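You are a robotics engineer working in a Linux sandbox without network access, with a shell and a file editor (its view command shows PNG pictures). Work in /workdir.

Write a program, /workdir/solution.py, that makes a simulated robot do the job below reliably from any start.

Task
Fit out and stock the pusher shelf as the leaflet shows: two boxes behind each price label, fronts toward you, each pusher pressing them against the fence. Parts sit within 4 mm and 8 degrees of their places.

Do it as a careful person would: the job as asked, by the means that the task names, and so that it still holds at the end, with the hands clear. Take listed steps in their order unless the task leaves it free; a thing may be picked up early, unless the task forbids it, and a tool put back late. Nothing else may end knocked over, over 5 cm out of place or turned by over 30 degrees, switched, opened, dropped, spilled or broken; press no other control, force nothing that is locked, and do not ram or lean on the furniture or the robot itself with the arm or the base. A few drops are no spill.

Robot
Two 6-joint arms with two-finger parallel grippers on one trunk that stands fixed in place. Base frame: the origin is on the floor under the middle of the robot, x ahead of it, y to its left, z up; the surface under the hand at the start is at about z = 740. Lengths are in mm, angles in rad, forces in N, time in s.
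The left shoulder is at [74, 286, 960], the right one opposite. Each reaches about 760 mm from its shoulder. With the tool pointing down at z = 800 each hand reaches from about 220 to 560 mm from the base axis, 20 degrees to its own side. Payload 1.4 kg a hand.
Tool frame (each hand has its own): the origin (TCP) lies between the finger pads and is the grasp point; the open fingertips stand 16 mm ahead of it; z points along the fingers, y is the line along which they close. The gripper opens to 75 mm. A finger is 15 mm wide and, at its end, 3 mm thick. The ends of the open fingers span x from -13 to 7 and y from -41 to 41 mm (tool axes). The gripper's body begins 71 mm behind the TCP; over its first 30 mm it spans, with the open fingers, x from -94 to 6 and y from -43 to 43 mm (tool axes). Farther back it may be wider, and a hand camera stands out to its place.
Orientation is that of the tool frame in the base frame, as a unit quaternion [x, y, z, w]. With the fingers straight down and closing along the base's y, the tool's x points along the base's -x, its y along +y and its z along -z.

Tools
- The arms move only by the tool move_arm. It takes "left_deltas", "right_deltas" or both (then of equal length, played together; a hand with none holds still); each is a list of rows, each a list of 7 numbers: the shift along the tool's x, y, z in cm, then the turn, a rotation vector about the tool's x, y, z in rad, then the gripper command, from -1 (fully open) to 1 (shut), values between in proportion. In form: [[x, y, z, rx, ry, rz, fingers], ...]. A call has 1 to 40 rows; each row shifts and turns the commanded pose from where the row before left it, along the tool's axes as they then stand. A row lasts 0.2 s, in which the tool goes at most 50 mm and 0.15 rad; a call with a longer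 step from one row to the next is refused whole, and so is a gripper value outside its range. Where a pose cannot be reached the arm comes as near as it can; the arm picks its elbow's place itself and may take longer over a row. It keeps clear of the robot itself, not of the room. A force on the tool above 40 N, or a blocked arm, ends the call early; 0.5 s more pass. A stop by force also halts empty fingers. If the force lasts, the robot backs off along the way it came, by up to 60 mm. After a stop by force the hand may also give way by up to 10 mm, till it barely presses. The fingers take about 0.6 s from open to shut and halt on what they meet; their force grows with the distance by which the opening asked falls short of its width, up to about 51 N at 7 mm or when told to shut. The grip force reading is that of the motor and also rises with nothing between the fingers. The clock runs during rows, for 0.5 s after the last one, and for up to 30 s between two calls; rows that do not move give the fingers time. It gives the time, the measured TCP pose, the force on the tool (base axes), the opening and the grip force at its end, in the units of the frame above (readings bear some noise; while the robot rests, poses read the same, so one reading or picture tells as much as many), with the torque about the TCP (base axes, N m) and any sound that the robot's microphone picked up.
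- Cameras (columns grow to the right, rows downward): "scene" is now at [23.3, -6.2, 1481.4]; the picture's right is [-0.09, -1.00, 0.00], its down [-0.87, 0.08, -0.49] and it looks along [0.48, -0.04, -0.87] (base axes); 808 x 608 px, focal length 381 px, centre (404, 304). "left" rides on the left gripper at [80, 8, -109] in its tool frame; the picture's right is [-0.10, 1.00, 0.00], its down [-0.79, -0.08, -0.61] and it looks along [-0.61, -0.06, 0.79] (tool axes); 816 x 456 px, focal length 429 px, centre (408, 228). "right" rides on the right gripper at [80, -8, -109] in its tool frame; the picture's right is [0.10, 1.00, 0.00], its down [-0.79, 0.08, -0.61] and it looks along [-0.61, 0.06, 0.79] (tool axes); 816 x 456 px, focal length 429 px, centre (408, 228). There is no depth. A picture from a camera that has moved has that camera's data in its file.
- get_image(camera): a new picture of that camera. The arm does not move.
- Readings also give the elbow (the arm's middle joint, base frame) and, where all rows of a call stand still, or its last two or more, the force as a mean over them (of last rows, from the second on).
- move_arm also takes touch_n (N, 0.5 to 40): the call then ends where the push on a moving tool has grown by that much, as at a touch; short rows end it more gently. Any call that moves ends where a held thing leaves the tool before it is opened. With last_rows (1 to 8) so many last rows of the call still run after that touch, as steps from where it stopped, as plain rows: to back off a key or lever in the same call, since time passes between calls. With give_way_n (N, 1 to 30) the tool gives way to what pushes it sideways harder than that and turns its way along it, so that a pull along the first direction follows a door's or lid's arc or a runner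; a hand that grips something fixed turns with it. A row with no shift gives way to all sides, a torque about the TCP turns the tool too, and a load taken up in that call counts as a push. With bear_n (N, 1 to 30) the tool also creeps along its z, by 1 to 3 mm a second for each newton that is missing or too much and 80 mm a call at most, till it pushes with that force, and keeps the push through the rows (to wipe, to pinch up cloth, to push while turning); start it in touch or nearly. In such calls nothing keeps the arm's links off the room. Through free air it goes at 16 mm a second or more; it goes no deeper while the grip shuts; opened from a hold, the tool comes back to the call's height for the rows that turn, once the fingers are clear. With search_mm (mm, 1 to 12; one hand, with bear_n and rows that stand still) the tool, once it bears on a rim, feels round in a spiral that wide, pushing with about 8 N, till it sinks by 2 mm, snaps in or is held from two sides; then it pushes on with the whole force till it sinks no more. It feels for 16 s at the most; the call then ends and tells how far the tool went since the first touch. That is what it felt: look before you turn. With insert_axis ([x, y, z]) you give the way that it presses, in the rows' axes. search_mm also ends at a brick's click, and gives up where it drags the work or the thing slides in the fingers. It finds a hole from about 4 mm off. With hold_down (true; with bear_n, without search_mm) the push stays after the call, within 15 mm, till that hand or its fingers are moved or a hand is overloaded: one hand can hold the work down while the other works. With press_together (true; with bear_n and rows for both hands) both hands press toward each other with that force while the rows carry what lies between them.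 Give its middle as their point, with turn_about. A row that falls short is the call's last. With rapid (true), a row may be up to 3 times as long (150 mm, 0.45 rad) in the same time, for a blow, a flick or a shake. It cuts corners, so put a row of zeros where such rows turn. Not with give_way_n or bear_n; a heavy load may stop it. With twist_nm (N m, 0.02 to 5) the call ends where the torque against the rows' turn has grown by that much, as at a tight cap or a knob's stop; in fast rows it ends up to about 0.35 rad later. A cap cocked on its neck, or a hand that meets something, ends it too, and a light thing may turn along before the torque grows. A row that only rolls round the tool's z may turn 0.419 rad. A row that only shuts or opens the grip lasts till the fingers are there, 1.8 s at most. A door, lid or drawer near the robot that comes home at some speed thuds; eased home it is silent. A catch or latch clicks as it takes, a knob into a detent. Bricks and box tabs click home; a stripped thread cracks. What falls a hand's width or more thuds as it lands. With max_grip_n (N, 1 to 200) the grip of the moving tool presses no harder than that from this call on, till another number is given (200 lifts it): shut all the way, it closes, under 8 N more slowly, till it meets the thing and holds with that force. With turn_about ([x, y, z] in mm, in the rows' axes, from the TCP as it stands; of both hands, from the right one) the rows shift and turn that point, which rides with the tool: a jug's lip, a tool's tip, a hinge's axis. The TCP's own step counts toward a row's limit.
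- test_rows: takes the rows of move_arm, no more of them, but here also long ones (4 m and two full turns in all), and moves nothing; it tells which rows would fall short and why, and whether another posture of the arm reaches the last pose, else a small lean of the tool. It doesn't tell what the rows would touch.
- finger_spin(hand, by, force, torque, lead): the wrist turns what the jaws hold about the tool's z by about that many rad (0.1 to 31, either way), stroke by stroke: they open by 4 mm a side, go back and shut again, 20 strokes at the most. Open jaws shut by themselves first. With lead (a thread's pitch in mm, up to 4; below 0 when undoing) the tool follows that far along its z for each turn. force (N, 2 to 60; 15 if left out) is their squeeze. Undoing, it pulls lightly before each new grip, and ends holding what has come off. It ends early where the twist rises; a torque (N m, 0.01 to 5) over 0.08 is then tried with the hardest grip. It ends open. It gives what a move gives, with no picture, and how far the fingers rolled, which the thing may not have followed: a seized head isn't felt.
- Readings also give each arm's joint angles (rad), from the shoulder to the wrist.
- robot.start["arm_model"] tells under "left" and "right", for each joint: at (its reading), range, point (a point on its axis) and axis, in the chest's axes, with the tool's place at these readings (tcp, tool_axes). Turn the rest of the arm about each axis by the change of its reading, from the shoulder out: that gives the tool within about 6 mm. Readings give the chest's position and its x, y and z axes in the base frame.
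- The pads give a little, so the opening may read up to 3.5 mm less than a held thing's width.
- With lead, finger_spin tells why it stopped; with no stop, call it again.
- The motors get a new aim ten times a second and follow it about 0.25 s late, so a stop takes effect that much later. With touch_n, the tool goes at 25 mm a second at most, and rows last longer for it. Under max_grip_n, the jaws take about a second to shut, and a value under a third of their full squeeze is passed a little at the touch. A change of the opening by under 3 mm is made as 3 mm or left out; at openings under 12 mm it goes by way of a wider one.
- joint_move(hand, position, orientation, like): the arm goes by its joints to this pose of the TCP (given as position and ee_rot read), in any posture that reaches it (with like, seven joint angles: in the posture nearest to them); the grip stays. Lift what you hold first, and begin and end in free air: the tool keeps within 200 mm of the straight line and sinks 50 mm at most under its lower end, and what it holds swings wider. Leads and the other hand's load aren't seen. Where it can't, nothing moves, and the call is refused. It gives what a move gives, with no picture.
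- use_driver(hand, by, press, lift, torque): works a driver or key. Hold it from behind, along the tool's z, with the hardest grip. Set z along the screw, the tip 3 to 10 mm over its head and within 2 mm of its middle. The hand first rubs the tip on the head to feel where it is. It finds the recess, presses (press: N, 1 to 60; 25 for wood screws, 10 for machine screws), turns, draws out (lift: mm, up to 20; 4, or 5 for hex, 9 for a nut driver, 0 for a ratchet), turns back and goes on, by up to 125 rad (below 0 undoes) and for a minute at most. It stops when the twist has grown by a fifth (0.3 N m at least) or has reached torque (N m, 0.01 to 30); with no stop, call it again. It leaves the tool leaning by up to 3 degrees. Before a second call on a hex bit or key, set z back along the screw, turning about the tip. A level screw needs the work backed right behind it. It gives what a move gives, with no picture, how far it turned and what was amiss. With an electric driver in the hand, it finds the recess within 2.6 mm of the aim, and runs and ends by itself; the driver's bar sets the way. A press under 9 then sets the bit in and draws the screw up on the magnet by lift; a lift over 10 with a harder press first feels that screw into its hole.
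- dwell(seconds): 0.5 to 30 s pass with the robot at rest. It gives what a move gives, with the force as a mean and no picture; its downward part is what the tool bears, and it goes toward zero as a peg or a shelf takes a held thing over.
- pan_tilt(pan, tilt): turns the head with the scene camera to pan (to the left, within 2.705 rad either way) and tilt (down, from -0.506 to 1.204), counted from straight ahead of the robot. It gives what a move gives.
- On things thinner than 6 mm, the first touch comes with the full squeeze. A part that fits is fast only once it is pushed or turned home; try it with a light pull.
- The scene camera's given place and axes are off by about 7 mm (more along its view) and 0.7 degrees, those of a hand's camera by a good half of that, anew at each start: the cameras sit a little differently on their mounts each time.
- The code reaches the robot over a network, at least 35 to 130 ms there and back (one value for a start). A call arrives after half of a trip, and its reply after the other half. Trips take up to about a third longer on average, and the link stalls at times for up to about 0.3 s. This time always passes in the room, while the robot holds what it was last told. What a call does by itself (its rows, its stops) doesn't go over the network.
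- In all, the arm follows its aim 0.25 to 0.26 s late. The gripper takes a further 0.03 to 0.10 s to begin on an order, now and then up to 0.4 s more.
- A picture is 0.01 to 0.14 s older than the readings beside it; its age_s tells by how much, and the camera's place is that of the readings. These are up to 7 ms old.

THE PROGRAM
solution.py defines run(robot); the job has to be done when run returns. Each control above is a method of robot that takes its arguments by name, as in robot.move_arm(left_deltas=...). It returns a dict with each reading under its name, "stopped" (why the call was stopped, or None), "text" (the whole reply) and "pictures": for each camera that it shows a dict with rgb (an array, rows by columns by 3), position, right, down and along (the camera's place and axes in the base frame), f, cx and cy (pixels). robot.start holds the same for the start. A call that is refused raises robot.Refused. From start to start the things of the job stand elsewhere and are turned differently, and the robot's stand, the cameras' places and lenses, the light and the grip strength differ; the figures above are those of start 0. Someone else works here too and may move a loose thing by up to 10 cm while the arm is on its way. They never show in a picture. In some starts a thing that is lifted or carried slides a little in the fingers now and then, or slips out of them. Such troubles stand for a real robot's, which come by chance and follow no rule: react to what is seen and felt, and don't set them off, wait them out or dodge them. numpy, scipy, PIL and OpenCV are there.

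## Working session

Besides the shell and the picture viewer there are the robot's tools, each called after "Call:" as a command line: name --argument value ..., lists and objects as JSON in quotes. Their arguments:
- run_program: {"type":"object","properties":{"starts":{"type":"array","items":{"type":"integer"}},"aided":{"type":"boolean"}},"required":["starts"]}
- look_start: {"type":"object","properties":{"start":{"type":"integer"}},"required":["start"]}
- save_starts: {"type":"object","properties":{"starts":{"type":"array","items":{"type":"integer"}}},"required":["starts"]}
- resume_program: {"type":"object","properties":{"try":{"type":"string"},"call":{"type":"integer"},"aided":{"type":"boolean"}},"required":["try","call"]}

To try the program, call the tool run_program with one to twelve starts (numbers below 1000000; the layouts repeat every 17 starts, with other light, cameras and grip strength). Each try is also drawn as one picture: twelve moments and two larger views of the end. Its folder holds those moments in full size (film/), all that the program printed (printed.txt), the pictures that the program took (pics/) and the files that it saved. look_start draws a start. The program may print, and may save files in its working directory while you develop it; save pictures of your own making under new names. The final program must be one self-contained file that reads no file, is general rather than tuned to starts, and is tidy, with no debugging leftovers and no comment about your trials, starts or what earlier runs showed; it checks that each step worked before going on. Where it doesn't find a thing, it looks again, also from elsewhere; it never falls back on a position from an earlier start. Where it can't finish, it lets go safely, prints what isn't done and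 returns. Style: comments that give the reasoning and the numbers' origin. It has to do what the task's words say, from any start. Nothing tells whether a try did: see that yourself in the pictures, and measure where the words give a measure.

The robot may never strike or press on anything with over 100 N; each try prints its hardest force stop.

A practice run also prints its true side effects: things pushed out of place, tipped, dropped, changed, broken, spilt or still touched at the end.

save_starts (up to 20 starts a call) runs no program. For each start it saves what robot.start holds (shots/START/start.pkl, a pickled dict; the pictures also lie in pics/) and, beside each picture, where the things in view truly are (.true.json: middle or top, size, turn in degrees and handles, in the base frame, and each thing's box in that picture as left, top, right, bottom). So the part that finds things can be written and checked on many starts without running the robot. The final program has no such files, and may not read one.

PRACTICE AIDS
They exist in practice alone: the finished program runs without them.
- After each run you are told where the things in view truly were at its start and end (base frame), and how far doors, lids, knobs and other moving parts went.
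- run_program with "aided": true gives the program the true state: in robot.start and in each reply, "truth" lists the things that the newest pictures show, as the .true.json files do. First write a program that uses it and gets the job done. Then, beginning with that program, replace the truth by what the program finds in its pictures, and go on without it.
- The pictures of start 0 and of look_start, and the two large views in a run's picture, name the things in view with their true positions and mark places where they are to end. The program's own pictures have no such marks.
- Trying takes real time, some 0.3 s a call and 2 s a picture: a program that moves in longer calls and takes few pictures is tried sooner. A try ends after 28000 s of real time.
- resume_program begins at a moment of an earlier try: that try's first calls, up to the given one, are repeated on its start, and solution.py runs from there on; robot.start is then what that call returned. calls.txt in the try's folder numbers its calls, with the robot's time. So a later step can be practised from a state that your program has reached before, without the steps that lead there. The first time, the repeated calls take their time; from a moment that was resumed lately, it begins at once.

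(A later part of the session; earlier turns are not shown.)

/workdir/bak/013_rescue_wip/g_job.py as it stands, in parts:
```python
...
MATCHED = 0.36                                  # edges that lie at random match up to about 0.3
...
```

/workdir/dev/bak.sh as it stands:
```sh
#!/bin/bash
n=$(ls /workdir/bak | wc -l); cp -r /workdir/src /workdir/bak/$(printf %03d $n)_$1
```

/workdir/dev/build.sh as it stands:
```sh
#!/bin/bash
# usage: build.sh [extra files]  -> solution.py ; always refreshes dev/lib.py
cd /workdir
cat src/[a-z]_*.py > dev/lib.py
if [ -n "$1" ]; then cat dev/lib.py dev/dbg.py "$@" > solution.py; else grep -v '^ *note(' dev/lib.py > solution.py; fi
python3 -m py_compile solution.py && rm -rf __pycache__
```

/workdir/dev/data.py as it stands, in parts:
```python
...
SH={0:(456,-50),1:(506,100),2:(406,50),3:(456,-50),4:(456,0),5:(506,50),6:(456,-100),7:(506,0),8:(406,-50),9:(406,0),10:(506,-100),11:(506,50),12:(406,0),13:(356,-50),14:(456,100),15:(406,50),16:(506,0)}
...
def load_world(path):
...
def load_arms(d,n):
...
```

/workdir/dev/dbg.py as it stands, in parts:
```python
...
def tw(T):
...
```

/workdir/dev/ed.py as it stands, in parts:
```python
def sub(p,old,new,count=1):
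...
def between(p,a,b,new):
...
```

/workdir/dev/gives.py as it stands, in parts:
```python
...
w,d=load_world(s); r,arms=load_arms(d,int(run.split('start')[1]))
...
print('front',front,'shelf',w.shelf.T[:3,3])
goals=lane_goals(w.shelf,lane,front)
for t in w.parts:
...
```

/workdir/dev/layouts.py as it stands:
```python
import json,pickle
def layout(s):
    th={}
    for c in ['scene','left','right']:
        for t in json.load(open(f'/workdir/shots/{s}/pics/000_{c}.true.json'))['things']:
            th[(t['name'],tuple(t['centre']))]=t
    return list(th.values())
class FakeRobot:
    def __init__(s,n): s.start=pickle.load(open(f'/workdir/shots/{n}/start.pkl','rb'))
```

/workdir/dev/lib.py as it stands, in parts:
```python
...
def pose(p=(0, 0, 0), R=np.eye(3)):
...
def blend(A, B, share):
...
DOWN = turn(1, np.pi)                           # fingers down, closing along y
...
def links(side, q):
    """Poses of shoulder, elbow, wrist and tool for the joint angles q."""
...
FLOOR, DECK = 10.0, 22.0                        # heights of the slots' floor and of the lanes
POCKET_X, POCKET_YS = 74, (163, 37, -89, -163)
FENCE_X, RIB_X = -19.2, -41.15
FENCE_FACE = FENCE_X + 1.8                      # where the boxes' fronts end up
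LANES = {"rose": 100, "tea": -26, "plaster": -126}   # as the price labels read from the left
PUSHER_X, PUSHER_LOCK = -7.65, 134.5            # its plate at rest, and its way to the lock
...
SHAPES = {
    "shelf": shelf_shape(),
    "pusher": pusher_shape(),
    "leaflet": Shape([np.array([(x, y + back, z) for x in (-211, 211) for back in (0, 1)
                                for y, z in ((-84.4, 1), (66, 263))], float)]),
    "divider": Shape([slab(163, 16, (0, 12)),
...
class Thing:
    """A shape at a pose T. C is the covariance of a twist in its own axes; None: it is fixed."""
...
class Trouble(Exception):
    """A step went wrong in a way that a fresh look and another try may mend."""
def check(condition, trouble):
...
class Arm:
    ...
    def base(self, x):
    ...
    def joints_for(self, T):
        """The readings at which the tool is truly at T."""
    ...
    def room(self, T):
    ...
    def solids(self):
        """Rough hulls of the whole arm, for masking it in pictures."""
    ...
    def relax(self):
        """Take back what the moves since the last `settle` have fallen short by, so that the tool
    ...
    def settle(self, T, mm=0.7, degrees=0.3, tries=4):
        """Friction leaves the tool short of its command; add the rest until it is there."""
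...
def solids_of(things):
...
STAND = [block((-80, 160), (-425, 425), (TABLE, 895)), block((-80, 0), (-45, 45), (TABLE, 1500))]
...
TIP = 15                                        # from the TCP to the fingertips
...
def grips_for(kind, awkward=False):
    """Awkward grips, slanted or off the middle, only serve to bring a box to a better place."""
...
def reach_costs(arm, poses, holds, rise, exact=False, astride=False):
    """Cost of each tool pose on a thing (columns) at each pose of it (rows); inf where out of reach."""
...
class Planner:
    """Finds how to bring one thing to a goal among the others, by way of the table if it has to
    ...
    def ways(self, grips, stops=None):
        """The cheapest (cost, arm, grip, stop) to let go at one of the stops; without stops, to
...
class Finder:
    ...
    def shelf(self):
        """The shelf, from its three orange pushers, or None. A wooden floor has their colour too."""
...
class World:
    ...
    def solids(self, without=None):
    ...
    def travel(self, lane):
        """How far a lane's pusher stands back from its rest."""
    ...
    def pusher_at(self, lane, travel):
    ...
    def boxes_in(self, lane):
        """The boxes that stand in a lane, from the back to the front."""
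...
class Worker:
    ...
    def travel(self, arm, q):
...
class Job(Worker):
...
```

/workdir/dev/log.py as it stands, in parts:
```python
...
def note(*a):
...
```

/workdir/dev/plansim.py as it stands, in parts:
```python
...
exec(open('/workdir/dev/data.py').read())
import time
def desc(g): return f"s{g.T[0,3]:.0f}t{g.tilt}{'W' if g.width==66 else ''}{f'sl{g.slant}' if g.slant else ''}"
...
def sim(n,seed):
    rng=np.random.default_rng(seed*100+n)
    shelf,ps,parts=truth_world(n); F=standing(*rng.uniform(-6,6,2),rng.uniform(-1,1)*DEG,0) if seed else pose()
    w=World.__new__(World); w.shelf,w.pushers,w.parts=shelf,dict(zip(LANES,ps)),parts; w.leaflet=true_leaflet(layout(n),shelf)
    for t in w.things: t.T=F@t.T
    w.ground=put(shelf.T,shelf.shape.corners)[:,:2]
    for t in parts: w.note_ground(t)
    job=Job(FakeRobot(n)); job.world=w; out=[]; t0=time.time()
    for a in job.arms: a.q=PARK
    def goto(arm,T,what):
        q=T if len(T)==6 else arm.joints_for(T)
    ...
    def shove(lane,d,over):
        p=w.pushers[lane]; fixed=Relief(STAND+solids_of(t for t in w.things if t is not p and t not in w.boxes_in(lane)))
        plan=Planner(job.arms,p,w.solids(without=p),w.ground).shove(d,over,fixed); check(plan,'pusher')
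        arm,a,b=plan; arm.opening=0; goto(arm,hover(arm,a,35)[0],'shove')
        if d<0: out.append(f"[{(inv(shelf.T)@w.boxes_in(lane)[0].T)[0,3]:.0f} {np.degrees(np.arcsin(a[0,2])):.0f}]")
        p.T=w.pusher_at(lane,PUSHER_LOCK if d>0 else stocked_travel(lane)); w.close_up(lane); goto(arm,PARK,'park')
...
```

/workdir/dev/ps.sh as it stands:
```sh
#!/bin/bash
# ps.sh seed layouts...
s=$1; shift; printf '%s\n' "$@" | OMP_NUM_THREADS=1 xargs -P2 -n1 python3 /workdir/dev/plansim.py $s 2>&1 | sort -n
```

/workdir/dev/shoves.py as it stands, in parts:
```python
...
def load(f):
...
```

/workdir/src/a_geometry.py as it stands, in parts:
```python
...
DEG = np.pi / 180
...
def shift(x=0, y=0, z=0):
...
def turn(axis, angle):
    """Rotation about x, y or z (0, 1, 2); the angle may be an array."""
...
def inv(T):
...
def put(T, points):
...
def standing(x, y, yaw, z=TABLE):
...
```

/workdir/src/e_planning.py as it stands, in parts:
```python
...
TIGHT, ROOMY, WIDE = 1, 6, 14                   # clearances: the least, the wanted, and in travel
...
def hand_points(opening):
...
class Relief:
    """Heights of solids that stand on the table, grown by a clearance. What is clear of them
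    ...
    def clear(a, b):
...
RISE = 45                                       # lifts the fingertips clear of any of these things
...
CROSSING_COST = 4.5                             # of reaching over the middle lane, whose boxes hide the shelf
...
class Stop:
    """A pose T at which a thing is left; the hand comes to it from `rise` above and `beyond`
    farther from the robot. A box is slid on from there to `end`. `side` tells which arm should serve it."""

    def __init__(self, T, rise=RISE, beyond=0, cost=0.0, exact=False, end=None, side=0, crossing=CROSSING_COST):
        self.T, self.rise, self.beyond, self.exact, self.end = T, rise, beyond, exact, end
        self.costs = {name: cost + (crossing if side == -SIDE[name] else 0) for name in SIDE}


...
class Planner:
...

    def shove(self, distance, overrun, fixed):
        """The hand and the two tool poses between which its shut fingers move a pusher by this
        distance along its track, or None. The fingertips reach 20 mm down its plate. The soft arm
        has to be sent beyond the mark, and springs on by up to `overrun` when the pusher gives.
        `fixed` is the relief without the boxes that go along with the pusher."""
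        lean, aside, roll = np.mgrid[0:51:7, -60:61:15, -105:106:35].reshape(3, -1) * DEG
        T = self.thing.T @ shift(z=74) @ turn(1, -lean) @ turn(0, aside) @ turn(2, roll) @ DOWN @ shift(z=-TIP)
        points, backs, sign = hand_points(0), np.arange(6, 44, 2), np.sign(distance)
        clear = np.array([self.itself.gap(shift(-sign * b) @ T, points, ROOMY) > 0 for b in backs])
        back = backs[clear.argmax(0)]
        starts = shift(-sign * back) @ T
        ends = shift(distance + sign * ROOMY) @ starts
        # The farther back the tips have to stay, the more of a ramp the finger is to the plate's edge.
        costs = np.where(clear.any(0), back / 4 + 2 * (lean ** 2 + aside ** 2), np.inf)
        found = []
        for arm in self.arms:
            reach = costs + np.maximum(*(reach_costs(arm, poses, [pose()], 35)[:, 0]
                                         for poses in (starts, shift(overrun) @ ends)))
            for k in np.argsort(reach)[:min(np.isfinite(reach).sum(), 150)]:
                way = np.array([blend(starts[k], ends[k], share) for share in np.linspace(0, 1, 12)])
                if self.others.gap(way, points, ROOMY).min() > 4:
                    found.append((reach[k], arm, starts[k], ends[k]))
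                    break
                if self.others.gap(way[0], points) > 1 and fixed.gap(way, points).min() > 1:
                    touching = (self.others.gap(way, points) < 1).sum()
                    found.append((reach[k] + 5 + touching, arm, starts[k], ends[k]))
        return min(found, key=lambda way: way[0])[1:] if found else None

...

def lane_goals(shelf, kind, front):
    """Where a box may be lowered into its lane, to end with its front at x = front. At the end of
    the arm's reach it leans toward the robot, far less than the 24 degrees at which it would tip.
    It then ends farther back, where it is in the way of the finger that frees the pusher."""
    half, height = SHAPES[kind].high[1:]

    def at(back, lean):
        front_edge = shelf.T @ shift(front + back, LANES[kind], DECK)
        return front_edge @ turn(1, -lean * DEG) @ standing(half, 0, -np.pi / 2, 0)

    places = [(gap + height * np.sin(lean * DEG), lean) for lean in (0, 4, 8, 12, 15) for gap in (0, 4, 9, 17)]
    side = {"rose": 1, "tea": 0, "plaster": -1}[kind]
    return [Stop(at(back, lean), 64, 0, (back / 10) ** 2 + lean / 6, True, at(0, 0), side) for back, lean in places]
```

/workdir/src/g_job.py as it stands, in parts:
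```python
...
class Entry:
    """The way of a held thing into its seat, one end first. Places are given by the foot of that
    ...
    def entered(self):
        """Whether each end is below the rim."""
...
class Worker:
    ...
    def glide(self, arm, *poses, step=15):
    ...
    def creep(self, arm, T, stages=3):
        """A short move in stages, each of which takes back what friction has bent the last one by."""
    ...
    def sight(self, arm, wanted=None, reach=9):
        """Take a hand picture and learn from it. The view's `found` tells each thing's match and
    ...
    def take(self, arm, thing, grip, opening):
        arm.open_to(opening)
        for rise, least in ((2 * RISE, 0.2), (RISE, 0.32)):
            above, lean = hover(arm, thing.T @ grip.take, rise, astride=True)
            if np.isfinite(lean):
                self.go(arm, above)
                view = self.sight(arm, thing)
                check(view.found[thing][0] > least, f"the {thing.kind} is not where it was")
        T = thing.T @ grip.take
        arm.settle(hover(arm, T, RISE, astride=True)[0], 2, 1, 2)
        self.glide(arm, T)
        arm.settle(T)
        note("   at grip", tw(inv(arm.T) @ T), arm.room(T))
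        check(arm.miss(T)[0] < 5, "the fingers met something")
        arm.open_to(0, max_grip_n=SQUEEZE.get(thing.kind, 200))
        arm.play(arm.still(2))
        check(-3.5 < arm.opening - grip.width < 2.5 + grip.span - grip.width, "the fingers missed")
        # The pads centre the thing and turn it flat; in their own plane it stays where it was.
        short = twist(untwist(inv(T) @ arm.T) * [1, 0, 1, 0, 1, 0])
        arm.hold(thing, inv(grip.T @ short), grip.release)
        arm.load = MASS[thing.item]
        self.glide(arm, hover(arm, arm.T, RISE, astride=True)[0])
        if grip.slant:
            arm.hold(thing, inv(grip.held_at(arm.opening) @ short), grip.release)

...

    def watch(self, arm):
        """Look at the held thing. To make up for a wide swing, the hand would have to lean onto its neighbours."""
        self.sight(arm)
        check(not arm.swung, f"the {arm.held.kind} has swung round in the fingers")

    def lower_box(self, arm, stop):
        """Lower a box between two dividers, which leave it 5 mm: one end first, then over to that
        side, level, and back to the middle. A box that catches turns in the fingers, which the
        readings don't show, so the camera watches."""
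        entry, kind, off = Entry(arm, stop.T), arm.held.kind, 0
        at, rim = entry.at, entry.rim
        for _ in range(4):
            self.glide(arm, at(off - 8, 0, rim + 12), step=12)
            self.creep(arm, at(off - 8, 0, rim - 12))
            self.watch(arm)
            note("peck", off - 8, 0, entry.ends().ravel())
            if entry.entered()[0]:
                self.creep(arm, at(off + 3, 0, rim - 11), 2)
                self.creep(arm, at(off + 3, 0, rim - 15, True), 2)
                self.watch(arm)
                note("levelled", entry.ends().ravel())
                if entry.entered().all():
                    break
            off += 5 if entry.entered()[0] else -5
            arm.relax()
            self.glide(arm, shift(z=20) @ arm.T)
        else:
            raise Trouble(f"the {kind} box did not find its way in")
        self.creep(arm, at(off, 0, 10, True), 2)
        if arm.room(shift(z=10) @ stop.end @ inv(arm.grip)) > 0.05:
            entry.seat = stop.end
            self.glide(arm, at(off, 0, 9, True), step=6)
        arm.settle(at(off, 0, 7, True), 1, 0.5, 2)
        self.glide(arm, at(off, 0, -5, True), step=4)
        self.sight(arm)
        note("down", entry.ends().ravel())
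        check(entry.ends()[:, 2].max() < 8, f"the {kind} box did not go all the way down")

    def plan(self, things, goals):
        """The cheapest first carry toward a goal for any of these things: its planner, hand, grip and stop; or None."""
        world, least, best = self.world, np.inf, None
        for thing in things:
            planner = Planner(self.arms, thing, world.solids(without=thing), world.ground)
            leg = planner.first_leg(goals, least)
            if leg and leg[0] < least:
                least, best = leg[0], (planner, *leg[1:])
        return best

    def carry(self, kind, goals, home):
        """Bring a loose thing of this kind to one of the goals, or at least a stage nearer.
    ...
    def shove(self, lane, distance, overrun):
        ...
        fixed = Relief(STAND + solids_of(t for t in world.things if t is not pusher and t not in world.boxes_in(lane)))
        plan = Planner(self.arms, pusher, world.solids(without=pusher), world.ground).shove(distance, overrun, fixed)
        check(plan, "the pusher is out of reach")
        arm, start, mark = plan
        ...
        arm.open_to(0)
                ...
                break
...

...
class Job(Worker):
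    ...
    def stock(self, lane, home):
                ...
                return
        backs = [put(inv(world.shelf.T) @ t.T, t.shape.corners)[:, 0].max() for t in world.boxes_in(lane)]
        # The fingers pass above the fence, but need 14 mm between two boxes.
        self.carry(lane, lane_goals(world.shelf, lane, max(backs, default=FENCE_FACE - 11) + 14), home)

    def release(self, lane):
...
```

```bash
cd /workdir && cat > /tmp/e.py <<'EOF'
exec(open('dev/ed.py').read())
sub('e_planning.py','''    """A pose T at which a thing is left; the hand comes to it from `rise` above and `beyond`
    farther from the robot. A box is slid on from there to `end`. `side` tells which arm should serve it."""

    def __init__(self, T, rise=RISE, beyond=0, cost=0.0, exact=False, end=None, side=0, crossing=CROSSING_COST):
        self.T, self.rise, self.beyond, self.exact, self.end = T, rise, beyond, exact, end
''','''    """A pose T at which a thing is left; the hand comes to it from `rise` above and `beyond`
    farther from the robot. A box is slid on from there to the first of the `ends` that the hand
    can get to. `side` tells which arm should serve it."""

    def __init__(self, T, rise=RISE, beyond=0, cost=0.0, exact=False, ends=None, side=0, crossing=CROSSING_COST):
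        self.T, self.rise, self.beyond, self.exact, self.ends = T, rise, beyond, exact, ends
''')
s=open('src/e_planning.py').read()
i=s.index('def lane_goals')
s=s[:i]+'''def lane_goals(shelf, kind, boxes):
    """Where a box may be lowered into its lane, behind the fence or the boxes that are there. At the
    end of the arm's reach it leans toward the robot, far less than the 24 degrees at which it would
    tip. It then ends farther back, in the way of the next box or of the finger that frees the pusher."""
    half, height = SHAPES[kind].high[1:]
    # The fingers pass above the fence, but need 14 mm between two boxes.
    front, barrier, slack = FENCE_FACE + 3, FLOOR + SHAPES["fence"].high[2] - DECK, 5
    for box in boxes:
        front, barrier, slack = put(inv(shelf.T) @ box.T, box.shape.corners)[:, 0].max() + 14, height, 10
    backs, leans = np.transpose(sorted((gap + barrier * np.sin(lean * DEG), lean)
                                       for lean in (0, 4, 8, 12, 15) for gap in (0, 4, 9, 13, 17)))
    T = shelf.T @ shift(front + backs, LANES[kind], DECK) @ turn(1, -leans * DEG) @ standing(half, 0, -np.pi / 2, 0)
    costs, side = (backs / slack) ** 2 + leans / 6, {"rose": 1, "tea": 0, "plaster": -1}[kind]
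    return [Stop(T[k], 64, 0, costs[k], True, T[:k + 1], side) for k in range(len(T))]
'''
open('src/e_planning.py','w').write(s)
sub('g_job.py','''        backs = [put(inv(world.shelf.T) @ t.T, t.shape.corners)[:, 0].max() for t in world.boxes_in(lane)]
        # The fingers pass above the fence, but need 14 mm between two boxes.
        self.carry(lane, lane_goals(world.shelf, lane, max(backs, default=FENCE_FACE - 11) + 14), home)
''','''        self.carry(lane, lane_goals(world.shelf, lane, world.boxes_in(lane)), home)
''')
sub('e_planning.py','''        clear = np.array([self.itself.gap(shift(-sign * b) @ T, points, ROOMY) > 0 for b in backs])
        back = backs[clear.argmax(0)]
        starts = shift(-sign * back) @ T
        ends = shift(distance + sign * ROOMY) @ starts
        # The farther back the tips have to stay, the more of a ramp the finger is to the plate's edge.
        costs = np.where(clear.any(0), back / 4 + 2 * (lean ** 2 + aside ** 2), np.inf)
''','''        clear = np.array([self.itself.gap(shift(-sign * b) @ T, points, ROOMY) > 0 for b in backs])
        free = clear & [self.others.gap(shift(-sign * b) @ T, points) > 1 for b in backs]
        back = backs[free.argmax(0)]
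        starts = shift(-sign * back) @ T
        ends = shift(distance + sign * (ROOMY - backs[clear.argmax(0)])) @ T
        # The farther back the tips have to stay, the more of a ramp the finger is to the plate's edge.
        costs = np.where(free.any(0), back / 4 + 2 * (lean ** 2 + aside ** 2), np.inf)
''')
sub('e_planning.py','''                if self.others.gap(way[0], points) > 1 and fixed.gap(way, points).min() > 1:''','''                if fixed.gap(way, points).min() > 1:''')
between('g_job.py','    def watch(self, arm):','    def plan(self, things, goals):','''    def watch(self, arm):
        """Look at the held thing, and tell whether the picture fits the shelf. To make up for a wide
        swing, the hand would have to lean onto its neighbours."""
        view = self.sight(arm)
        check(not arm.swung, f"the {arm.held.kind} has swung round in the fingers")
        return view.match > MATCHED

    def lower_box(self, arm, stop):
        """Lower a box between two dividers, which leave it 5 mm: one end first, then over to that
        side, level, and back to the middle. A box that catches turns in the fingers or bends the
        wrist back, neither of which the readings show, so the camera watches."""
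        entry, kind, off = Entry(arm, stop.T), arm.held.kind, 0
        at, rim = entry.at, entry.rim
        for _ in range(4):
            # Any higher, the trailing end could get over the top of the next lane's box.
            self.glide(arm, at(off - 8, 0, rim + 6), step=12)
            self.creep(arm, at(off - 8, 0, rim - 12))
            fitted = self.watch(arm)
            note("peck", off - 8, 0, entry.ends().ravel())
            if entry.entered()[0]:
                self.creep(arm, at(off + 3, 0, rim - 11), 2)
                self.creep(arm, at(off + 3, 0, rim - 15, True), 2)
                bent = fitted > self.watch(arm)
                note("levelled", entry.ends().ravel(), bent)
                if entry.entered().all() and not bent:
                    break
            off += 5 if entry.entered()[0] else -5
            arm.relax()
            self.glide(arm, shift(z=12) @ arm.T)
        else:
            raise Trouble(f"the {kind} box did not find its way in")
        self.creep(arm, at(off, 0, 10, True), 2)
        # Low down the arm reaches farther.
        T, relief = stop.ends @ inv(arm.grip), Relief(self.world.solids(without=arm.held))
        free = (arm.room(shift(z=10) @ T) > 0.05) & (relief.gap(T, hand_points(round(arm.opening))) > 0)
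        if free.any():
            entry.seat = stop.ends[free.argmax()]
            self.glide(arm, at(off, 0, 9, True), step=6)
        arm.settle(at(off, 0, 7, True), 1, 0.5, 2)
        self.glide(arm, at(off, 0, -5, True), step=4)
        self.watch(arm)
        note("down", entry.ends().ravel())
        check(entry.ends()[:, 2].max() < 8, f"the {kind} box did not go all the way down")

''')
sub('g_job.py','''                self.sight(arm, thing)
                note("placed", tw(inv(stop.end) @ thing.T))
''','''                match, _ = self.sight(arm, thing).found[thing]
                note("placed", tw(inv(stop.ends[0]) @ thing.T), match)
                check(match > 0.3, f"the {kind} box does not stand in its lane")
''')
EOF
cat dev/ed.py; python3 /tmp/e.py; sed -n 1,58p src/a_geometry.py; grep -n "\.end\b" src/*.py dev/plansim.py dev/gives.py
```

```text
def sub(p,old,new,count=1):
    p='/workdir/src/'+p; s=open(p).read(); assert s.count(old)>=1,(p,old[:60]); open(p,'w').write(s.replace(old,new,count))
def between(p,a,b,new):
    p='/workdir/src/'+p; s=open(p).read(); i=s.index(a); j=s.index(b,i) if b else len(s); open(p,'w').write(s[:i]+new+s[j:])
"""Fit out and stock the pusher shelf.

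The leaflet's steps: four dividers, the fence, the price strip, the pushers back until they lock,
a first row of boxes, a second row, and the pushers let forward against the boxes.

The parts fit with about 1 mm of play while the arms' readings are off by up to 10 mm and
6 degrees, so everything rests on matching the edges of known shapes in the pictures. The shelf
is the reference: each arm learns its own errors from looks at it.
Lengths are in mm. A pose is a 4x4 matrix; a twist is a shift followed by a rotation vector.
"""
import collections
import contextlib
import copy
import functools
import itertools

import cv2
import numpy as np
from scipy.ndimage import binary_erosion, gaussian_filter, maximum_filter
from scipy.spatial import ConvexHull
from scipy.spatial.transform import Rotation

DEG = np.pi / 180
TABLE = 740.0                                   # height of the table top
SIDE = {"left": 1, "right": -1}


# ------------------------------------------------------------------ poses

def pose(p=(0, 0, 0), R=np.eye(3)):
    p, R = np.asarray(p, float), np.asarray(R, float)
    T = np.zeros(np.broadcast_shapes(p.shape[:-1], R.shape[:-2]) + (4, 4))
    T[..., :3, :3], T[..., :3, 3], T[..., 3, 3] = R, p, 1
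    return T


def shift(x=0, y=0, z=0):
    return pose(np.stack(np.broadcast_arrays(x, y, z), -1))


def turn(axis, angle):
    """Rotation about x, y or z (0, 1, 2); the angle may be an array."""
    T = pose(np.zeros(np.shape(angle) + (3,)))
    i, j = (axis + 1) % 3, (axis + 2) % 3
    T[..., i, i] = T[..., j, j] = np.cos(angle)
    T[..., j, i], T[..., i, j] = np.sin(angle), -np.sin(angle)
    return T


def inv(T):
    R = np.swapaxes(T[..., :3, :3], -1, -2)
    return pose(-(R @ T[..., :3, 3:])[..., 0], R)


def put(T, points):
    return points @ T[:3, :3].T + T[:3, 3]


src/g_job.py:20:        for self.end in (-1, 1):
src/g_job.py:22:            rooms[self.end] = min(arm.room(self.at(-5, 0, self.rim + 4)), 0.12) + 0.01 * self.end * arm.grip[0, 0]
src/g_job.py:23:        self.end = max(rooms, key=rooms.get)
src/g_job.py:27:        tip = self.end * self.arm.held.shape.high[0]
src/g_job.py:28:        return (shift(z=up) @ self.seat @ shift(tip + along * self.end * self.inward, aside) @ turn(2, yaw * DEG)
src/g_job.py:29:                @ turn(1, 0 if level else self.end * self.pitch * DEG) @ shift(-tip) @ inv(self.arm.grip))
src/g_job.py:34:        tips = np.outer([self.end, -self.end], [thing.shape.high[0], 0, 0])
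src/g_job.py:36:        return np.c_[(off @ self.seat[:3, :2]) * [self.end * self.inward, 1], off[:, 2]]
dev/plansim.py:37:                T=stop.end if arm.room(shift(z=10)@stop.end@grip.T)>0.05 else stop.T
dev/gives.py:19:            print('  give',round(c,1),a.name,desc(g),'back',(put(L,t.shape.low*[0,1,0])[0]-front).round(1),'lean',np.degrees(np.arccos(L[2,2].clip(-1,1))).round(),'end room',a.room(shift(z=10)@st.end@g.T).round(2), 'room',a.room(st.T@g.T).round(2))
```

```bash
cd /workdir && python3 - <<'EOF'
s=open('dev/plansim.py').read()
s=s.replace("T=stop.end if arm.room(shift(z=10)@stop.end@grip.T)>0.05 else stop.T","H=stop.ends@grip.T; free=(arm.room(shift(z=10)@H)>0.05)&(Relief(w.solids(without=t)).gap(H,hand_points(round(grip.width-1)))>0); T=stop.ends[free.argmax()] if free.any() else stop.T")
s=s.replace("F=standing(*rng.uniform(-6,6,2),","F=standing(*rng.uniform(-6,6,2)+[float(os.environ.get('DX',0)),0],").replace("import time","import time,os")
open('dev/plansim.py','w').write(s)
s=open('dev/gives.py').read()
s=s.replace("lane_goals(w.shelf,lane,front)","lane_goals(w.shelf,lane,w.boxes_in(lane))").replace("st.end@","st.ends[0]@")
open('dev/gives.py','w').write(s)
EOF
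export OMP_NUM_THREADS=1; dev/build.sh dev/log.py; python3 dev/gives.py 042_start129 758 rose | grep give; python3 dev/gives.py 042_start126 479 tea | grep give | head -8; time DX=4 dev/ps.sh 1 1 5 7 10 11 16
```

```text
  give 16.2 left s0t50y180 back 30.0 lean 12.0 end room -0.26 room 0.37
  give 18.5 left s0t40y180 back 34.2 lean 15.0 end room -0.44 room 0.31
  give 21.1 left s0t-25y-0 back 38.2 lean 15.0 end room -0.39 room 0.12
  give 21.3 left s0t-30y-0 back 38.2 lean 15.0 end room -0.32 room 0.13
  give 1.3 right s0t30y-0 back 0.0 lean 0.0 end room 0.52 room 0.54
  give 1.6 right s0t20y-0 back 2.4 lean 4.0 end room 0.27 room 0.5
  give 2.0 right s0t40y-0 back 0.0 lean 0.0 end room 0.7 room 0.72
  give 2.1 left s0t40y180 back 0.0 lean 0.0 end room 0.51 room 0.53
  give 2.2 left s0t30y180 back 2.4 lean 4.0 end room 0.21 room 0.45
  give 2.7 right s0t10y-0 back 4.7 lean 8.0 end room -0.3 room 0.43
  give 3.0 left s0t50y180 back 0.0 lean 0.0 end room 0.72 room 0.73
  give 4.7 left s0t20y180 back 7.1 lean 12.0 end room -0.36 room 0.52
1 (506, 100) 22 47 diRs0t0> <di edge61 tilt6 h202> teLs0t-10 <te edge159 tilt0 h177> plLs0t10> plRs0t-10 roLs0t0 teLs0t30sl20> <te edge61 tilt20 h205> teLs0t40c5.5 <te edge61 tilt19 h203> plLs0t30W> plRs12t-30c6.0 <pl edge105 tilt8 h180> roLs0t10c6.4 <ro edge235 tilt12 h181> [74 18] [77 24] [68 16] [118.   6. 150.]
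5 (506, 50) 23 50 diRs0t0> <di edge247 tilt6 h207> stRs0t10> <st edge15 tilt1 h135> teLs0t-10 plLs0t0> plRs0t20 <pl edge64 tilt0 h178> roLs0t0 teLs0t10sl25> <te edge85 tilt25 h199> teLs0t40c8.8 <te edge85 tilt12 h253> plLs0t40W> plRs0t-30c3.0 <pl edge88 tilt4 h178> roLs0t10c6.4 <ro edge242 tilt20 h278> [76 18] [82 24] [66 25] [114.   6. 156.]
7 (506, 0) 23 51 diRs0t10> <di edge229 tilt0 h202> stRs0t0> teLs0t20c4.0 plLs0t0> plRs0t10 <pl edge66 tilt0 h178> roLs0t-10 <ro edge181 tilt0 h177> teLs0t-20sl25> <te edge66 tilt25 h199> teRs0t40c8.8 <te edge66 tilt12 h253> plLs0t20W> <pl edge66 tilt0 h208> plRs0t-10c4.1 <pl edge66 tilt22 h197> roLs0t-20c7.3 <ro edge58 tilt8 h180> [73 18] [86 24] [70 30] [117.   5. 155.]
10 (506, -100) 22 50 teLs0t0> teRs0t10 plLs0t10> plRs0t0 <pl edge59 tilt11 h178> roLs0t30 teLs0t10sl-20> <te edge82 tilt20 h235> teRs0t40c5.5 <te edge82 tilt19 h200> plLs0t0> plRs0t10c4.1 <pl edge60 tilt19 h195> roLs0t50c11.0 [75 20] [74 18] [69 18] [114.   7. 149.]
11 (506, 50) 21 45 diRs0t0> <di edge67 tilt0 h202> teLs0t20 <te edge154 tilt4 h179> plLs0t0> plRs0t20 <pl edge67 tilt0 h178> roLs0t0 teLs0t40c8.8 plLs0t0> plRs0t-25c3.0 <pl edge47 tilt44 h335> roLs0t-10c1.6 <ro edge63 tilt15 h193> [64 18] [77 24] [69 30] [117.   6. 148.]
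16 (506, 0) 22 47 diRs0t10> <di edge72 tilt0 h206> teLs0t30 plLs0t10> <pl edge30 tilt0 h206> plRs0t10 <pl edge71 tilt1 h178> roLs0t10 teLs0t20sl-30> <te edge70 tilt30 h260> teRs0t40c8.8 <te edge70 tilt23 h247> plLs0t30> plRs0t-25c3.0 <pl edge92 tilt41 h330> roLs0t-20c2.8 <ro edge239 tilt15 h195> [69 19] [82 23] [67 29] [126.   8. 168.]
real	2m27.907s
user	4m36.009s
sys	0m13.600s
```

```bash
cd /workdir && export OMP_NUM_THREADS=1; time DX=14 dev/ps.sh 2 1 5 7 10 11 16 | sed 's/<[^>]*h[0-9]*>//g'; cat > /tmp/reach.py <<'EOF'
exec(open('/workdir/dev/data.py').read())
# effective distance of the shelf from each arm's base, over all logged runs
out=[]
for run in sorted(glob.glob('/workdir/runs/0[2-9]*')):
    if int(run.split('/')[-1][:3])<23: continue
    ss=sorted(glob.glob(run+'/s[0-9]*.pkl'))
    if len(ss)<8: continue
    n=int(run.split('start')[1]); d=pickle.load(open(ss[-1],'rb'))
    X,Y=SH[n%17]
    try: r,arms=load_arms(d,n)
    except Exception as e: continue
    row=[]
    for a in arms:
        T=d['shelf']@shift(80,0,90)@turn(1,-0.1)@DOWN
        q=a.joints_for(T); R=links(a.side,q)[3]
        row.append((inv(a.base(a.x))@d['shelf'])[:2,3]-[X,Y])
    out.append(np.ravel(row))
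out=np.array(out); print(len(out),out.mean(0).round(1),out.std(0).round(1),out.max(0).round(1),out.min(0).round(1))
EOF
python3 /tmp/reach.py
```

```text
1 (506, 100) 23 53 diRs0t0>  teLs0t-10 plLs0t10> plRs0t-20  roLs0t0  teLs0t20sl25>  teLs0t40c8.8  plLs0t40W> plRs12t-30c9.7  roLs0t-20>  roLs0t10c6.4  [78 18] [80 24] [70 17] [106.   9. 160.]
5 (506, 50) 24 55 diRs0t0> diRs0t10>  stRs0t10>  teLs0t-20  plLs0t10> plRs0t-10  roLs0t0 teLs0t20sl25>  teLs0t50c11.0  plLs0t40W> plRs12t50c6.0  roLs0t0c8.8  [76 18] [74 30] [71 19] [ 95.   6. 152.]
7 (506, 0) 21 50 diRs0t10> stRs0t0> teLs0t20c4.0 plLs0t0> plRs0t20  roLs0t-10  teLs0t40sl-25>  teRs0t-30c17.1  plLs0t20W>  plRs0t-25c6.0  roLs0t-20c7.3  [76 18] SKIP FAIL release the tea pusher: pusher [116.   9. 168.]
10 (506, -100) 22 47 teLs0t0> teRs0t20 plLs0t10>  plRs0t0  roLs0t-20 teLs0t20sl20>  teRs0t40c5.5  plLs0t-10> plRs0t20c4.1  roLs0t50c11.0 [87 19] [75 24] [67 28] [120.   6. 153.]
11 (506, 50) 22 49 diRs0t10>  teLs0t20c2.2  plLs0t0> plRs0t20  roLs0t0 teLs-21t40> teLs0t50c11.0  plLs0t0> plRs12t-30c1.7  roLs0t-10c8.8  [72 18] [90 29] [62 20] [102.   5. 151.]
16 (506, 0) 20 46 diRs0t10>  teLs0t30c2.2 plLs0t10>  plRs0t0  roLs0t-10 teLs0t10sl40>  teRs0t-30c17.1  plLs0t40W>  plRs0t-25c6.0  roLs0t-10c11.6 [77 24] SKIP FAIL release the tea pusher: pusher [122.   9. 160.]
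79 [-6.4 -2.  -1.4  1.3] [ 7.8  2.9 11.2  2.8] [10.6  5.2 23.7  9.9] [-25.1  -7.6 -19.4  -5.3]
real	2m32.732s
user	4m46.998s
sys	0m13.499s
```

```bash
cd /workdir && cat > dev/shove3.py <<'EOF'
exec(open('/workdir/dev/data.py').read())
import time
for n in (7,16):
  w,d=load_world(f'/tmp/fail{n}.pkl'); job=Job(FakeRobot(n)); arms=job.arms; lane='tea'
  p=w.pushers[lane]; print('shelf',w.shelf.T[:3,3],'travel',w.travel(lane),[(inv(w.shelf.T)@t.T)[:3,3].round(1) for t in w.boxes_in(lane)])
  fixed=Relief(STAND+solids_of(t for t in w.things if t is not p and t not in w.boxes_in(lane)))
  self=Planner(arms,p,w.solids(without=p),w.ground)
  distance,overrun=-26,-20
  for z,grid in ((74,0),(80,0),(83,0),(74,1)):
    t0=time.time()
    lean, aside, roll = (np.mgrid[0:51:7, -60:61:15, -105:106:35] if not grid else np.mgrid[15:51:5,-60:61:10,-120:121:20]).reshape(3, -1) * DEG
    T = self.thing.T @ shift(z=z) @ turn(1, -lean) @ turn(0, aside) @ turn(2, roll) @ DOWN @ shift(z=-TIP)
    points, backs, sign = hand_points(0), np.arange(6, 44, 2), np.sign(distance)
    clear = np.array([self.itself.gap(shift(-sign * b) @ T, points, ROOMY) > 0 for b in backs])
    free = clear & [self.others.gap(shift(-sign * b) @ T, points) > 1 for b in backs]
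    back = backs[free.argmax(0)]
    starts = shift(-sign * back) @ T
    ends = shift(distance + sign * (ROOMY - backs[clear.argmax(0)])) @ T
    costs = np.where(free.any(0), back / 4 + 2 * (lean ** 2 + aside ** 2), np.inf)
    for arm in arms:
        reach = costs + np.maximum(*(reach_costs(arm, poses, [pose()], 35)[:, 0] for poses in (starts, shift(overrun) @ ends)))
        print(z,grid,arm.name,np.isfinite(reach).sum(),round(time.time()-t0,1))
        for k in np.argsort(reach)[:min(np.isfinite(reach).sum(), 3)]:
            way = np.array([blend(starts[k], ends[k], share) for share in np.linspace(0, 1, 12)])
            print('   ',round(reach[k],1),(np.array([lean[k],aside[k],roll[k]])/DEG).round(),back[k],backs[clear.argmax(0)][k],'room',arm.room(starts[k]).round(2),'start',self.others.gap(way[0], points).round(1),'fixed',fixed.gap(way, points).min().round(1))
EOF
export OMP_NUM_THREADS=1; python3 dev/shove3.py
```

```text
shelf [517.27   6.72 740.  ] travel 134.50000000000003 [array([101.6, -26. ,  22. ]), array([ 13.1, -26. ,  22. ])]
74 0 left 0 1.6
74 0 right 1 1.7
    14.5 [ 28.  45. 105.] 42 32 room 0.11 start 1.8 fixed -13.6
80 0 left 3 1.6
    11.3 [  35.  -30. -105.] 36 28 room 0.16 start 1.6 fixed 19.9
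    12.8 [  28.  -45. -105.] 34 26 room 0.09 start 1.5 fixed 0.4
    13.9 [  28.  -60. -105.] 40 30 room 0.12 start 1.2 fixed -9.9
80 0 right 5 1.7
    10.4 [ 28.  30. 105.] 28 28 room 0.1 start 3.2 fixed 16.0
    10.5 [ 35.  15. -70.] 30 28 room 0.13 start 1.2 fixed 4.1
    10.7 [ 35.  30. 105.] 36 30 room 0.37 start 1.6 fixed 11.9
83 0 left 5 1.6
    9.5 [  28.  -45. -105.] 28 24 room 0.19 start 1.3 fixed 3.4
    10.0 [  35.  -30. -105.] 32 28 room 0.21 start 2.1 fixed 22.9
    11.5 [ 42. -15.  70.] 38 28 room 0.2 start 1.8 fixed 12.5
83 0 right 9 1.6
    8.2 [ 35.  15. -70.] 26 24 room 0.19 start 1.4 fixed 4.3
    8.8 [ 28.  30. 105.] 24 24 room 0.16 start 2.6 fixed 19.0
    9.7 [ 35.  30. 105.] 32 30 room 0.41 start 2.1 fixed 14.9
74 1 left 0 5.1
74 1 right 2 5.1
    14.2 [ 30.  40. 100.] 42 32 room 0.12 start 1.6 fixed -9.0
    14.4 [ 35.  20. -80.] 42 32 room 0.07 start 1.4 fixed -14.8
shelf [525.03   0.14 740.  ] travel 134.50000000000003 [array([ 98.5, -26. ,  22. ]), array([ 10.8, -26. ,  22. ])]
74 0 left 0 1.4
74 0 right 1 1.4
    13.2 [ 28.  45. 105.] 38 32 room 0.13 start 1.8 fixed -13.6
80 0 left 1 1.4
    14.6 [  35.  -45. -105.] 42 30 room 0.13 start 1.3 fixed -6.9
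80 0 right 5 1.4
    9.3 [ 35.  15. -70.] 26 26 room 0.14 start 1.2 fixed 1.3
    10.2 [ 35.  30. 105.] 34 28 room 0.36 start 2.9 fixed 11.9
    10.4 [ 28.  45. 105.] 32 26 room 0.23 start 2.1 fixed -7.6
83 0 left 3 1.4
    11.1 [  35.  -30. -105.] 28 28 room 0.08 start 2.1 fixed 22.9
    11.7 [  35.  -45. -105.] 36 26 room 0.22 start 1.8 fixed -3.9
    12.7 [  42.  -30. -105.] 42 30 room 0.24 start 1.3 fixed 12.9
83 0 right 8 1.4
    7.8 [ 35.  15. -70.] 24 24 room 0.17 start 1.4 fixed 4.3
    8.7 [ 35.  30. 105.] 28 28 room 0.42 start 2.1 fixed 14.9
    9.3 [ 28.  30. 105.] 24 24 room 0.11 start 4.4 fixed 19.0
74 1 left 0 4.9
74 1 right 2 4.9
    13.6 [ 30.  50. 100.] 42 36 room 0.15 start 3.2 fixed -19.7
    13.9 [ 30.  40. 100.] 40 32 room 0.1 start 4.6 fixed -9.0
```

```bash
cd /workdir && cat > /tmp/e.py <<'EOF'
exec(open('dev/ed.py').read())
sub('e_planning.py','''    def shove(self, distance, overrun, fixed):
        """The hand and the two tool poses between which its shut fingers move a pusher by this
        distance along its track, or None. The fingertips reach 20 mm down its plate. The soft arm
''','''    def shove(self, distance, overrun, fixed, depth):
        """The hand and the two tool poses between which its shut fingers move a pusher by this
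        distance along its track, or None. The fingertips reach `depth` down its plate. The soft arm
''')
sub('e_planning.py','''        T = self.thing.T @ shift(z=74) @ turn(1, -lean) @ turn(0, aside) @ turn(2, roll) @ DOWN @ shift(z=-TIP)
''','''        tip = self.thing.T @ shift(z=self.thing.shape.high[2] - depth)
        T = tip @ turn(1, -lean) @ turn(0, aside) @ turn(2, roll) @ DOWN @ shift(z=-TIP)
''')
sub('g_job.py','''        plan = Planner(self.arms, pusher, world.solids(without=pusher), world.ground).shove(distance, overrun, fixed)
''','''        planner = Planner(self.arms, pusher, world.solids(without=pusher), world.ground)
        # A shallower hold is less sure, but lets the hand lean farther over the boxes.
        plan = planner.shove(distance, overrun, fixed, 20) or planner.shove(distance, overrun, fixed, 12)
''')
s=open('dev/plansim.py').read()
s=s.replace("plan=Planner(job.arms,p,w.solids(without=p),w.ground).shove(d,over,fixed);","pl=Planner(job.arms,p,w.solids(without=p),w.ground); plan=pl.shove(d,over,fixed,20) or out.append('SHALLOW') or pl.shove(d,over,fixed,12);")
open('dev/plansim.py','w').write(s)
EOF
python3 /tmp/e.py; export OMP_NUM_THREADS=1; dev/build.sh dev/log.py;  DX=14 dev/ps.sh 2 7 16 | sed 's/<[^>]*h[0-9]*>//g';  DX=20 dev/ps.sh 3 1 5 7 10 11 16 | sed 's/<[^>]*h[0-9]*>//g'
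```

```text
7 (506, 0) 23 55 diRs0t10> stRs0t0> teLs0t20c4.0 plLs0t0> plRs0t20  roLs0t-10  teLs0t40sl-25>  teRs0t-30c17.1  plLs0t20W>  plRs0t-25c6.0  roLs0t-20c7.3  [76 18] SHALLOW [102 24] [73 19] [116.   9. 168.]
16 (506, 0) 22 51 diRs0t10>  teLs0t30c2.2 plLs0t10>  plRs0t0  roLs0t-10 teLs0t10sl40>  teRs0t-30c17.1  plLs0t40W>  plRs0t-25c6.0  roLs0t-10c11.6 [77 24] SHALLOW [98 30] [73 20] [122.   9. 160.]
                                    ~~~^^^^^^^^^^^^^^^^^^^^
                                    ~~~^^^^^^^^^^^^^^^^^^^^
         ~~~~^^
         ~~~~^^
    ^^^^^^^^^^^^^^^^^^^^^
    ^^^^^^^^^^^^^^^^^^^^^
    for n in map(int,sys.argv[2:]): sim(n,int(sys.argv[1]))
    for n in map(int,sys.argv[2:]): sim(n,int(sys.argv[1]))
    planner,arm,grip,stop=job.plan([t for t in w.parts if t.kind==kind and not t.home],goals); t=planner.thing
    planner,arm,grip,stop=job.plan([t for t in w.parts if t.kind==kind and not t.home],goals); t=planner.thing
    try: step(); break
    try: step(); break
  File "/workdir/dev/plansim.py", line 25, in carry
  File "/workdir/dev/plansim.py", line 25, in carry
  File "/workdir/dev/plansim.py", line 52, in sim
  File "/workdir/dev/plansim.py", line 52, in sim
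  File "/workdir/dev/plansim.py", line 58, in <module>
  File "/workdir/dev/plansim.py", line 58, in <module>
  File "<string>", line 2178, in stock
  File "<string>", line 2178, in stock
Traceback (most recent call last):
Traceback (most recent call last):
TypeError: cannot unpack non-iterable NoneType object
TypeError: cannot unpack non-iterable NoneType object
1 (506, 100) 23 55 diRs0t0> teLs0t-10 plLs0t10> plRs0t-20  roLs0t0  teLs0t20sl25>  teLs0t40c8.8  plLs0t40W> plRs0t-30c9.7  roLs0t-20>  roLs0t10c6.4  [76 18] [81 24] [79 22] [119.   9. 156.]
5 (506, 50) 24 64 diRs0t0> diRs0t10> teLs0t-20 plLs0t10> plRs0t-10  roLs0t0 teLs0t20sl25>  teLs0t50c11.0  plLs0t40W> plRs12t50c6.0  roLs0t0sl10> roLs0t-10c8.8  [76 24] [87 19] [72 17] [ 85.   7. 147.]
10 (506, -100) 23 60 diRs0t10>   teLs0t0> teRs0t20 plLs0t10>  plRs0t0  roLs0t-20 teLs0t20sl20>  teRs0t40c8.8  plLs0t-10> plRs0t10c9.7  roLs0t50c11.0 [85 17] [81 24] [75 22] [109.   5. 158.]
11 (506, 50) 23 57 diRs0t10> diRs0t10>  teLs0t20c2.2 plLs0t0> plRs0t-10  roLs0t0 teLs-21t40> teLs0t50c11.0  plLs0t0> plRs0t-30c6.0  roLs0t0c8.8 [77 18] [80 20] [71 19] [ 98.   6. 144.]
```

```bash
cd /workdir && cat > dev/margin.py <<'EOF'
"""Transplant each logged run's arm errors into a far layout; cheapest way to give the back box."""
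exec(open('/workdir/dev/data.py').read())
def desc(g): return f"s{g.T[0,3]:.0f}t{g.tilt}"
out=[]
LAY,lane=int(sys.argv[1]),sys.argv[2]
for run in sorted(glob.glob('/workdir/runs/0[2-9]*')):
    if int(run.split('/')[-1][:3])<23: continue
    ss=sorted(glob.glob(run+'/s[0-9]*.pkl'))
    if len(ss)<8: continue
    n=int(run.split('start')[1]); w,d=load_world(ss[-1]); r,arms=load_arms(d,n)
    X,Y=SH[n%17]
    S=shift(SH[LAY][0]-X,SH[LAY][1]-Y)@w.shelf.T
    w.leaflet.T=S@inv(w.shelf.T)@w.leaflet.T; w.shelf.T=S
    w.parts=[Thing('divider',S@standing(POCKET_X,y,0,FLOOR)) for y in POCKET_YS]+[Thing('fence',S@standing(FENCE_X,0,np.pi/2,FLOOR))]
    for k,y in LANES.items():
        w.pushers[k].T=w.pusher_at(k,PUSHER_LOCK)
        b=Thing(k,S@standing(FENCE_FACE+4.5+SHAPES[k].high[1],y,-np.pi/2,DECK)); b.home='x'; w.parts.append(b)
    if lane!='tea': b=Thing('tea',S@standing(72,LANES['tea'],-np.pi/2,DECK)); b.home='x'; w.parts.append(b)
    for a in arms: a.load=0
    t=Thing(lane,standing(300,300,0)); p=Planner(arms,t,w.solids(),w.ground)
    g=p.ways(grips_for(lane),lane_goals(S,lane,w.boxes_in(lane)))
    out.append((round(g[0][0],1) if g else 99,len(g),run.split('/')[-1],g and g[0][1].name[0]+desc(g[0][2])))
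out.sort(); print(LAY,lane,len(out),np.percentile([o[0] for o in out],[10,50,75,90]),*out[-7:])
EOF
export OMP_NUM_THREADS=1; (python3 dev/margin.py 7 tea & python3 dev/margin.py 10 rose; wait;  python3 dev/margin.py 5 tea & python3 dev/margin.py 1 plaster; wait) | sed 's/np.float64//g'
```

```text
7 tea 79 [99. 99. 99. 99.] (99, 0, '042_start131', []) (99, 0, '042_start132', []) (99, 0, '042_start133', []) (99, 0, '042_start134', []) (99, 0, '042_start135', []) (99, 0, '042_start136', []) (99, 0, '042_start137', [])
10 rose 79 [99. 99. 99. 99.] (99, 0, '042_start131', []) (99, 0, '042_start132', []) (99, 0, '042_start133', []) (99, 0, '042_start134', []) (99, 0, '042_start135', []) (99, 0, '042_start136', []) (99, 0, '042_start137', [])
1 plaster 79 [99. 99. 99. 99.] (99, 0, '042_start131', []) (99, 0, '042_start132', []) (99, 0, '042_start133', []) (99, 0, '042_start134', []) (99, 0, '042_start135', []) (99, 0, '042_start136', []) (99, 0, '042_start137', [])
5 tea 79 [99. 99. 99. 99.] (99, 0, '042_start131', []) (99, 0, '042_start132', []) (99, 0, '042_start133', []) (99, 0, '042_start134', []) (99, 0, '042_start135', []) (99, 0, '042_start136', []) (99, 0, '042_start137', [])
```

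```bash
cd /workdir && sed 's/^    out.append((round.*/    gs=lane_goals(S,lane,w.boxes_in(lane)); G=grips_for(lane); print(S[:3,3],gs[10].T[:3,3],[np.isfinite(reach_costs(a,gs[-1].T[None],[x.T for x in G],64,True)).sum() for a in arms],[p.leaving(arms[0],x,gs[-1]) for x in G]); print([(t.kind,t.T[:3,3].round()) for t in w.things]); sys.exit()/' dev/margin.py > /tmp/m.py; OMP_NUM_THREADS=1 python3 /tmp/m.py 7 tea
```

```text
[510.11   7.9  740.  ] [591.72 -30.15  26.37] [np.int64(0), np.int64(0)] [inf, inf, inf, inf, inf, inf, inf, inf, inf, inf, inf, inf, inf, inf, inf, inf, inf, inf, inf, inf]
[('shelf', array([510.,   8., 740.])), ('leaflet', array([885., -49., 740.])), ('pusher', array([636., 109., 740.])), ('pusher', array([637., -17., 740.])), ('pusher', array([ 638., -117.,  740.])), ('divider', array([583., 171., 750.])), ('divider', array([584.,  45., 750.])), ('divider', array([585., -81., 750.])), ('divider', array([ 585., -155.,  750.])), ('fence', array([491.,   8., 750.])), ('rose', array([518., 108., 762.])), ('tea', array([518., -18., 762.])), ('plaster', array([ 518., -118.,  762.]))]
```

```bash
cd /workdir && sed -i 's/lane_goals(S,/lane_goals(w.shelf,/' dev/margin.py; export OMP_NUM_THREADS=1; (python3 dev/margin.py 7 tea & python3 dev/margin.py 10 rose; wait;  python3 dev/margin.py 5 tea & python3 dev/margin.py 1 plaster; wait) | sed 's/np.float64//g'
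```

```text
10 rose 79 [ 8.9  12.4  12.55 16.2 ] ((16.2), 4, '034_start10', 'ls0t50') ((16.2), 4, '041_start10', 'ls0t50') ((16.2), 4, '042_start129', 'ls0t50') ((16.2), 5, '023_start67', 'ls0t50') ((16.2), 5, '042_start135', 'ls0t50') ((17.7), 4, '040_start13', 'ls0t-30') ((18.9), 3, '024_start84', 'ls0t50')
7 tea 79 [ 9.3 12.4 12.9 16.2] ((16.2), 3, '023_start71', 'ls0t50') ((16.2), 3, '027_start100', 'ls0t50') ((16.2), 3, '042_start134', 'ls0t50') ((16.2), 4, '036_start15', 'ls0t50') ((16.2), 4, '036_start3', 'ls0t50') ((16.2), 6, '026_start98', 'ls0t50') ((16.2), 6, '039_start13', 'ls0t50')
5 tea 79 [ 6.   9.4 12.4 12.5] ((12.5), 8, '034_start10', 'ls0t50') ((12.5), 8, '041_start10', 'ls0t50') ((12.5), 9, '024_start78', 'ls0t50') ((12.6), 6, '023_start67', 'ls0t50') ((12.6), 6, '042_start135', 'ls0t50') ((12.9), 6, '024_start84', 'rs0t40') ((13.0), 6, '027_start101', 'rs0t40')
1 plaster 79 [ 5.1   6.6  10.   12.12] ((13.5), 11, '023_start71', 'rs0t-30') ((13.5), 12, '036_start3', 'rs0t-30') ((13.7), 11, '042_start134', 'rs0t-30') ((13.7), 13, '036_start15', 'rs0t-30') ((13.8), 12, '024_start83', 'rs0t-30') ((14.4), 9, '027_start105', 'rs12t-30') ((14.6), 9, '027_start100', 'rs12t-30')
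```

```bash
cd /workdir && dev/build.sh && python3 dev/lint.py; dev/build.sh dev/log.py; dev/bak.sh r043
```

```text
never read set()
2274 lines
```

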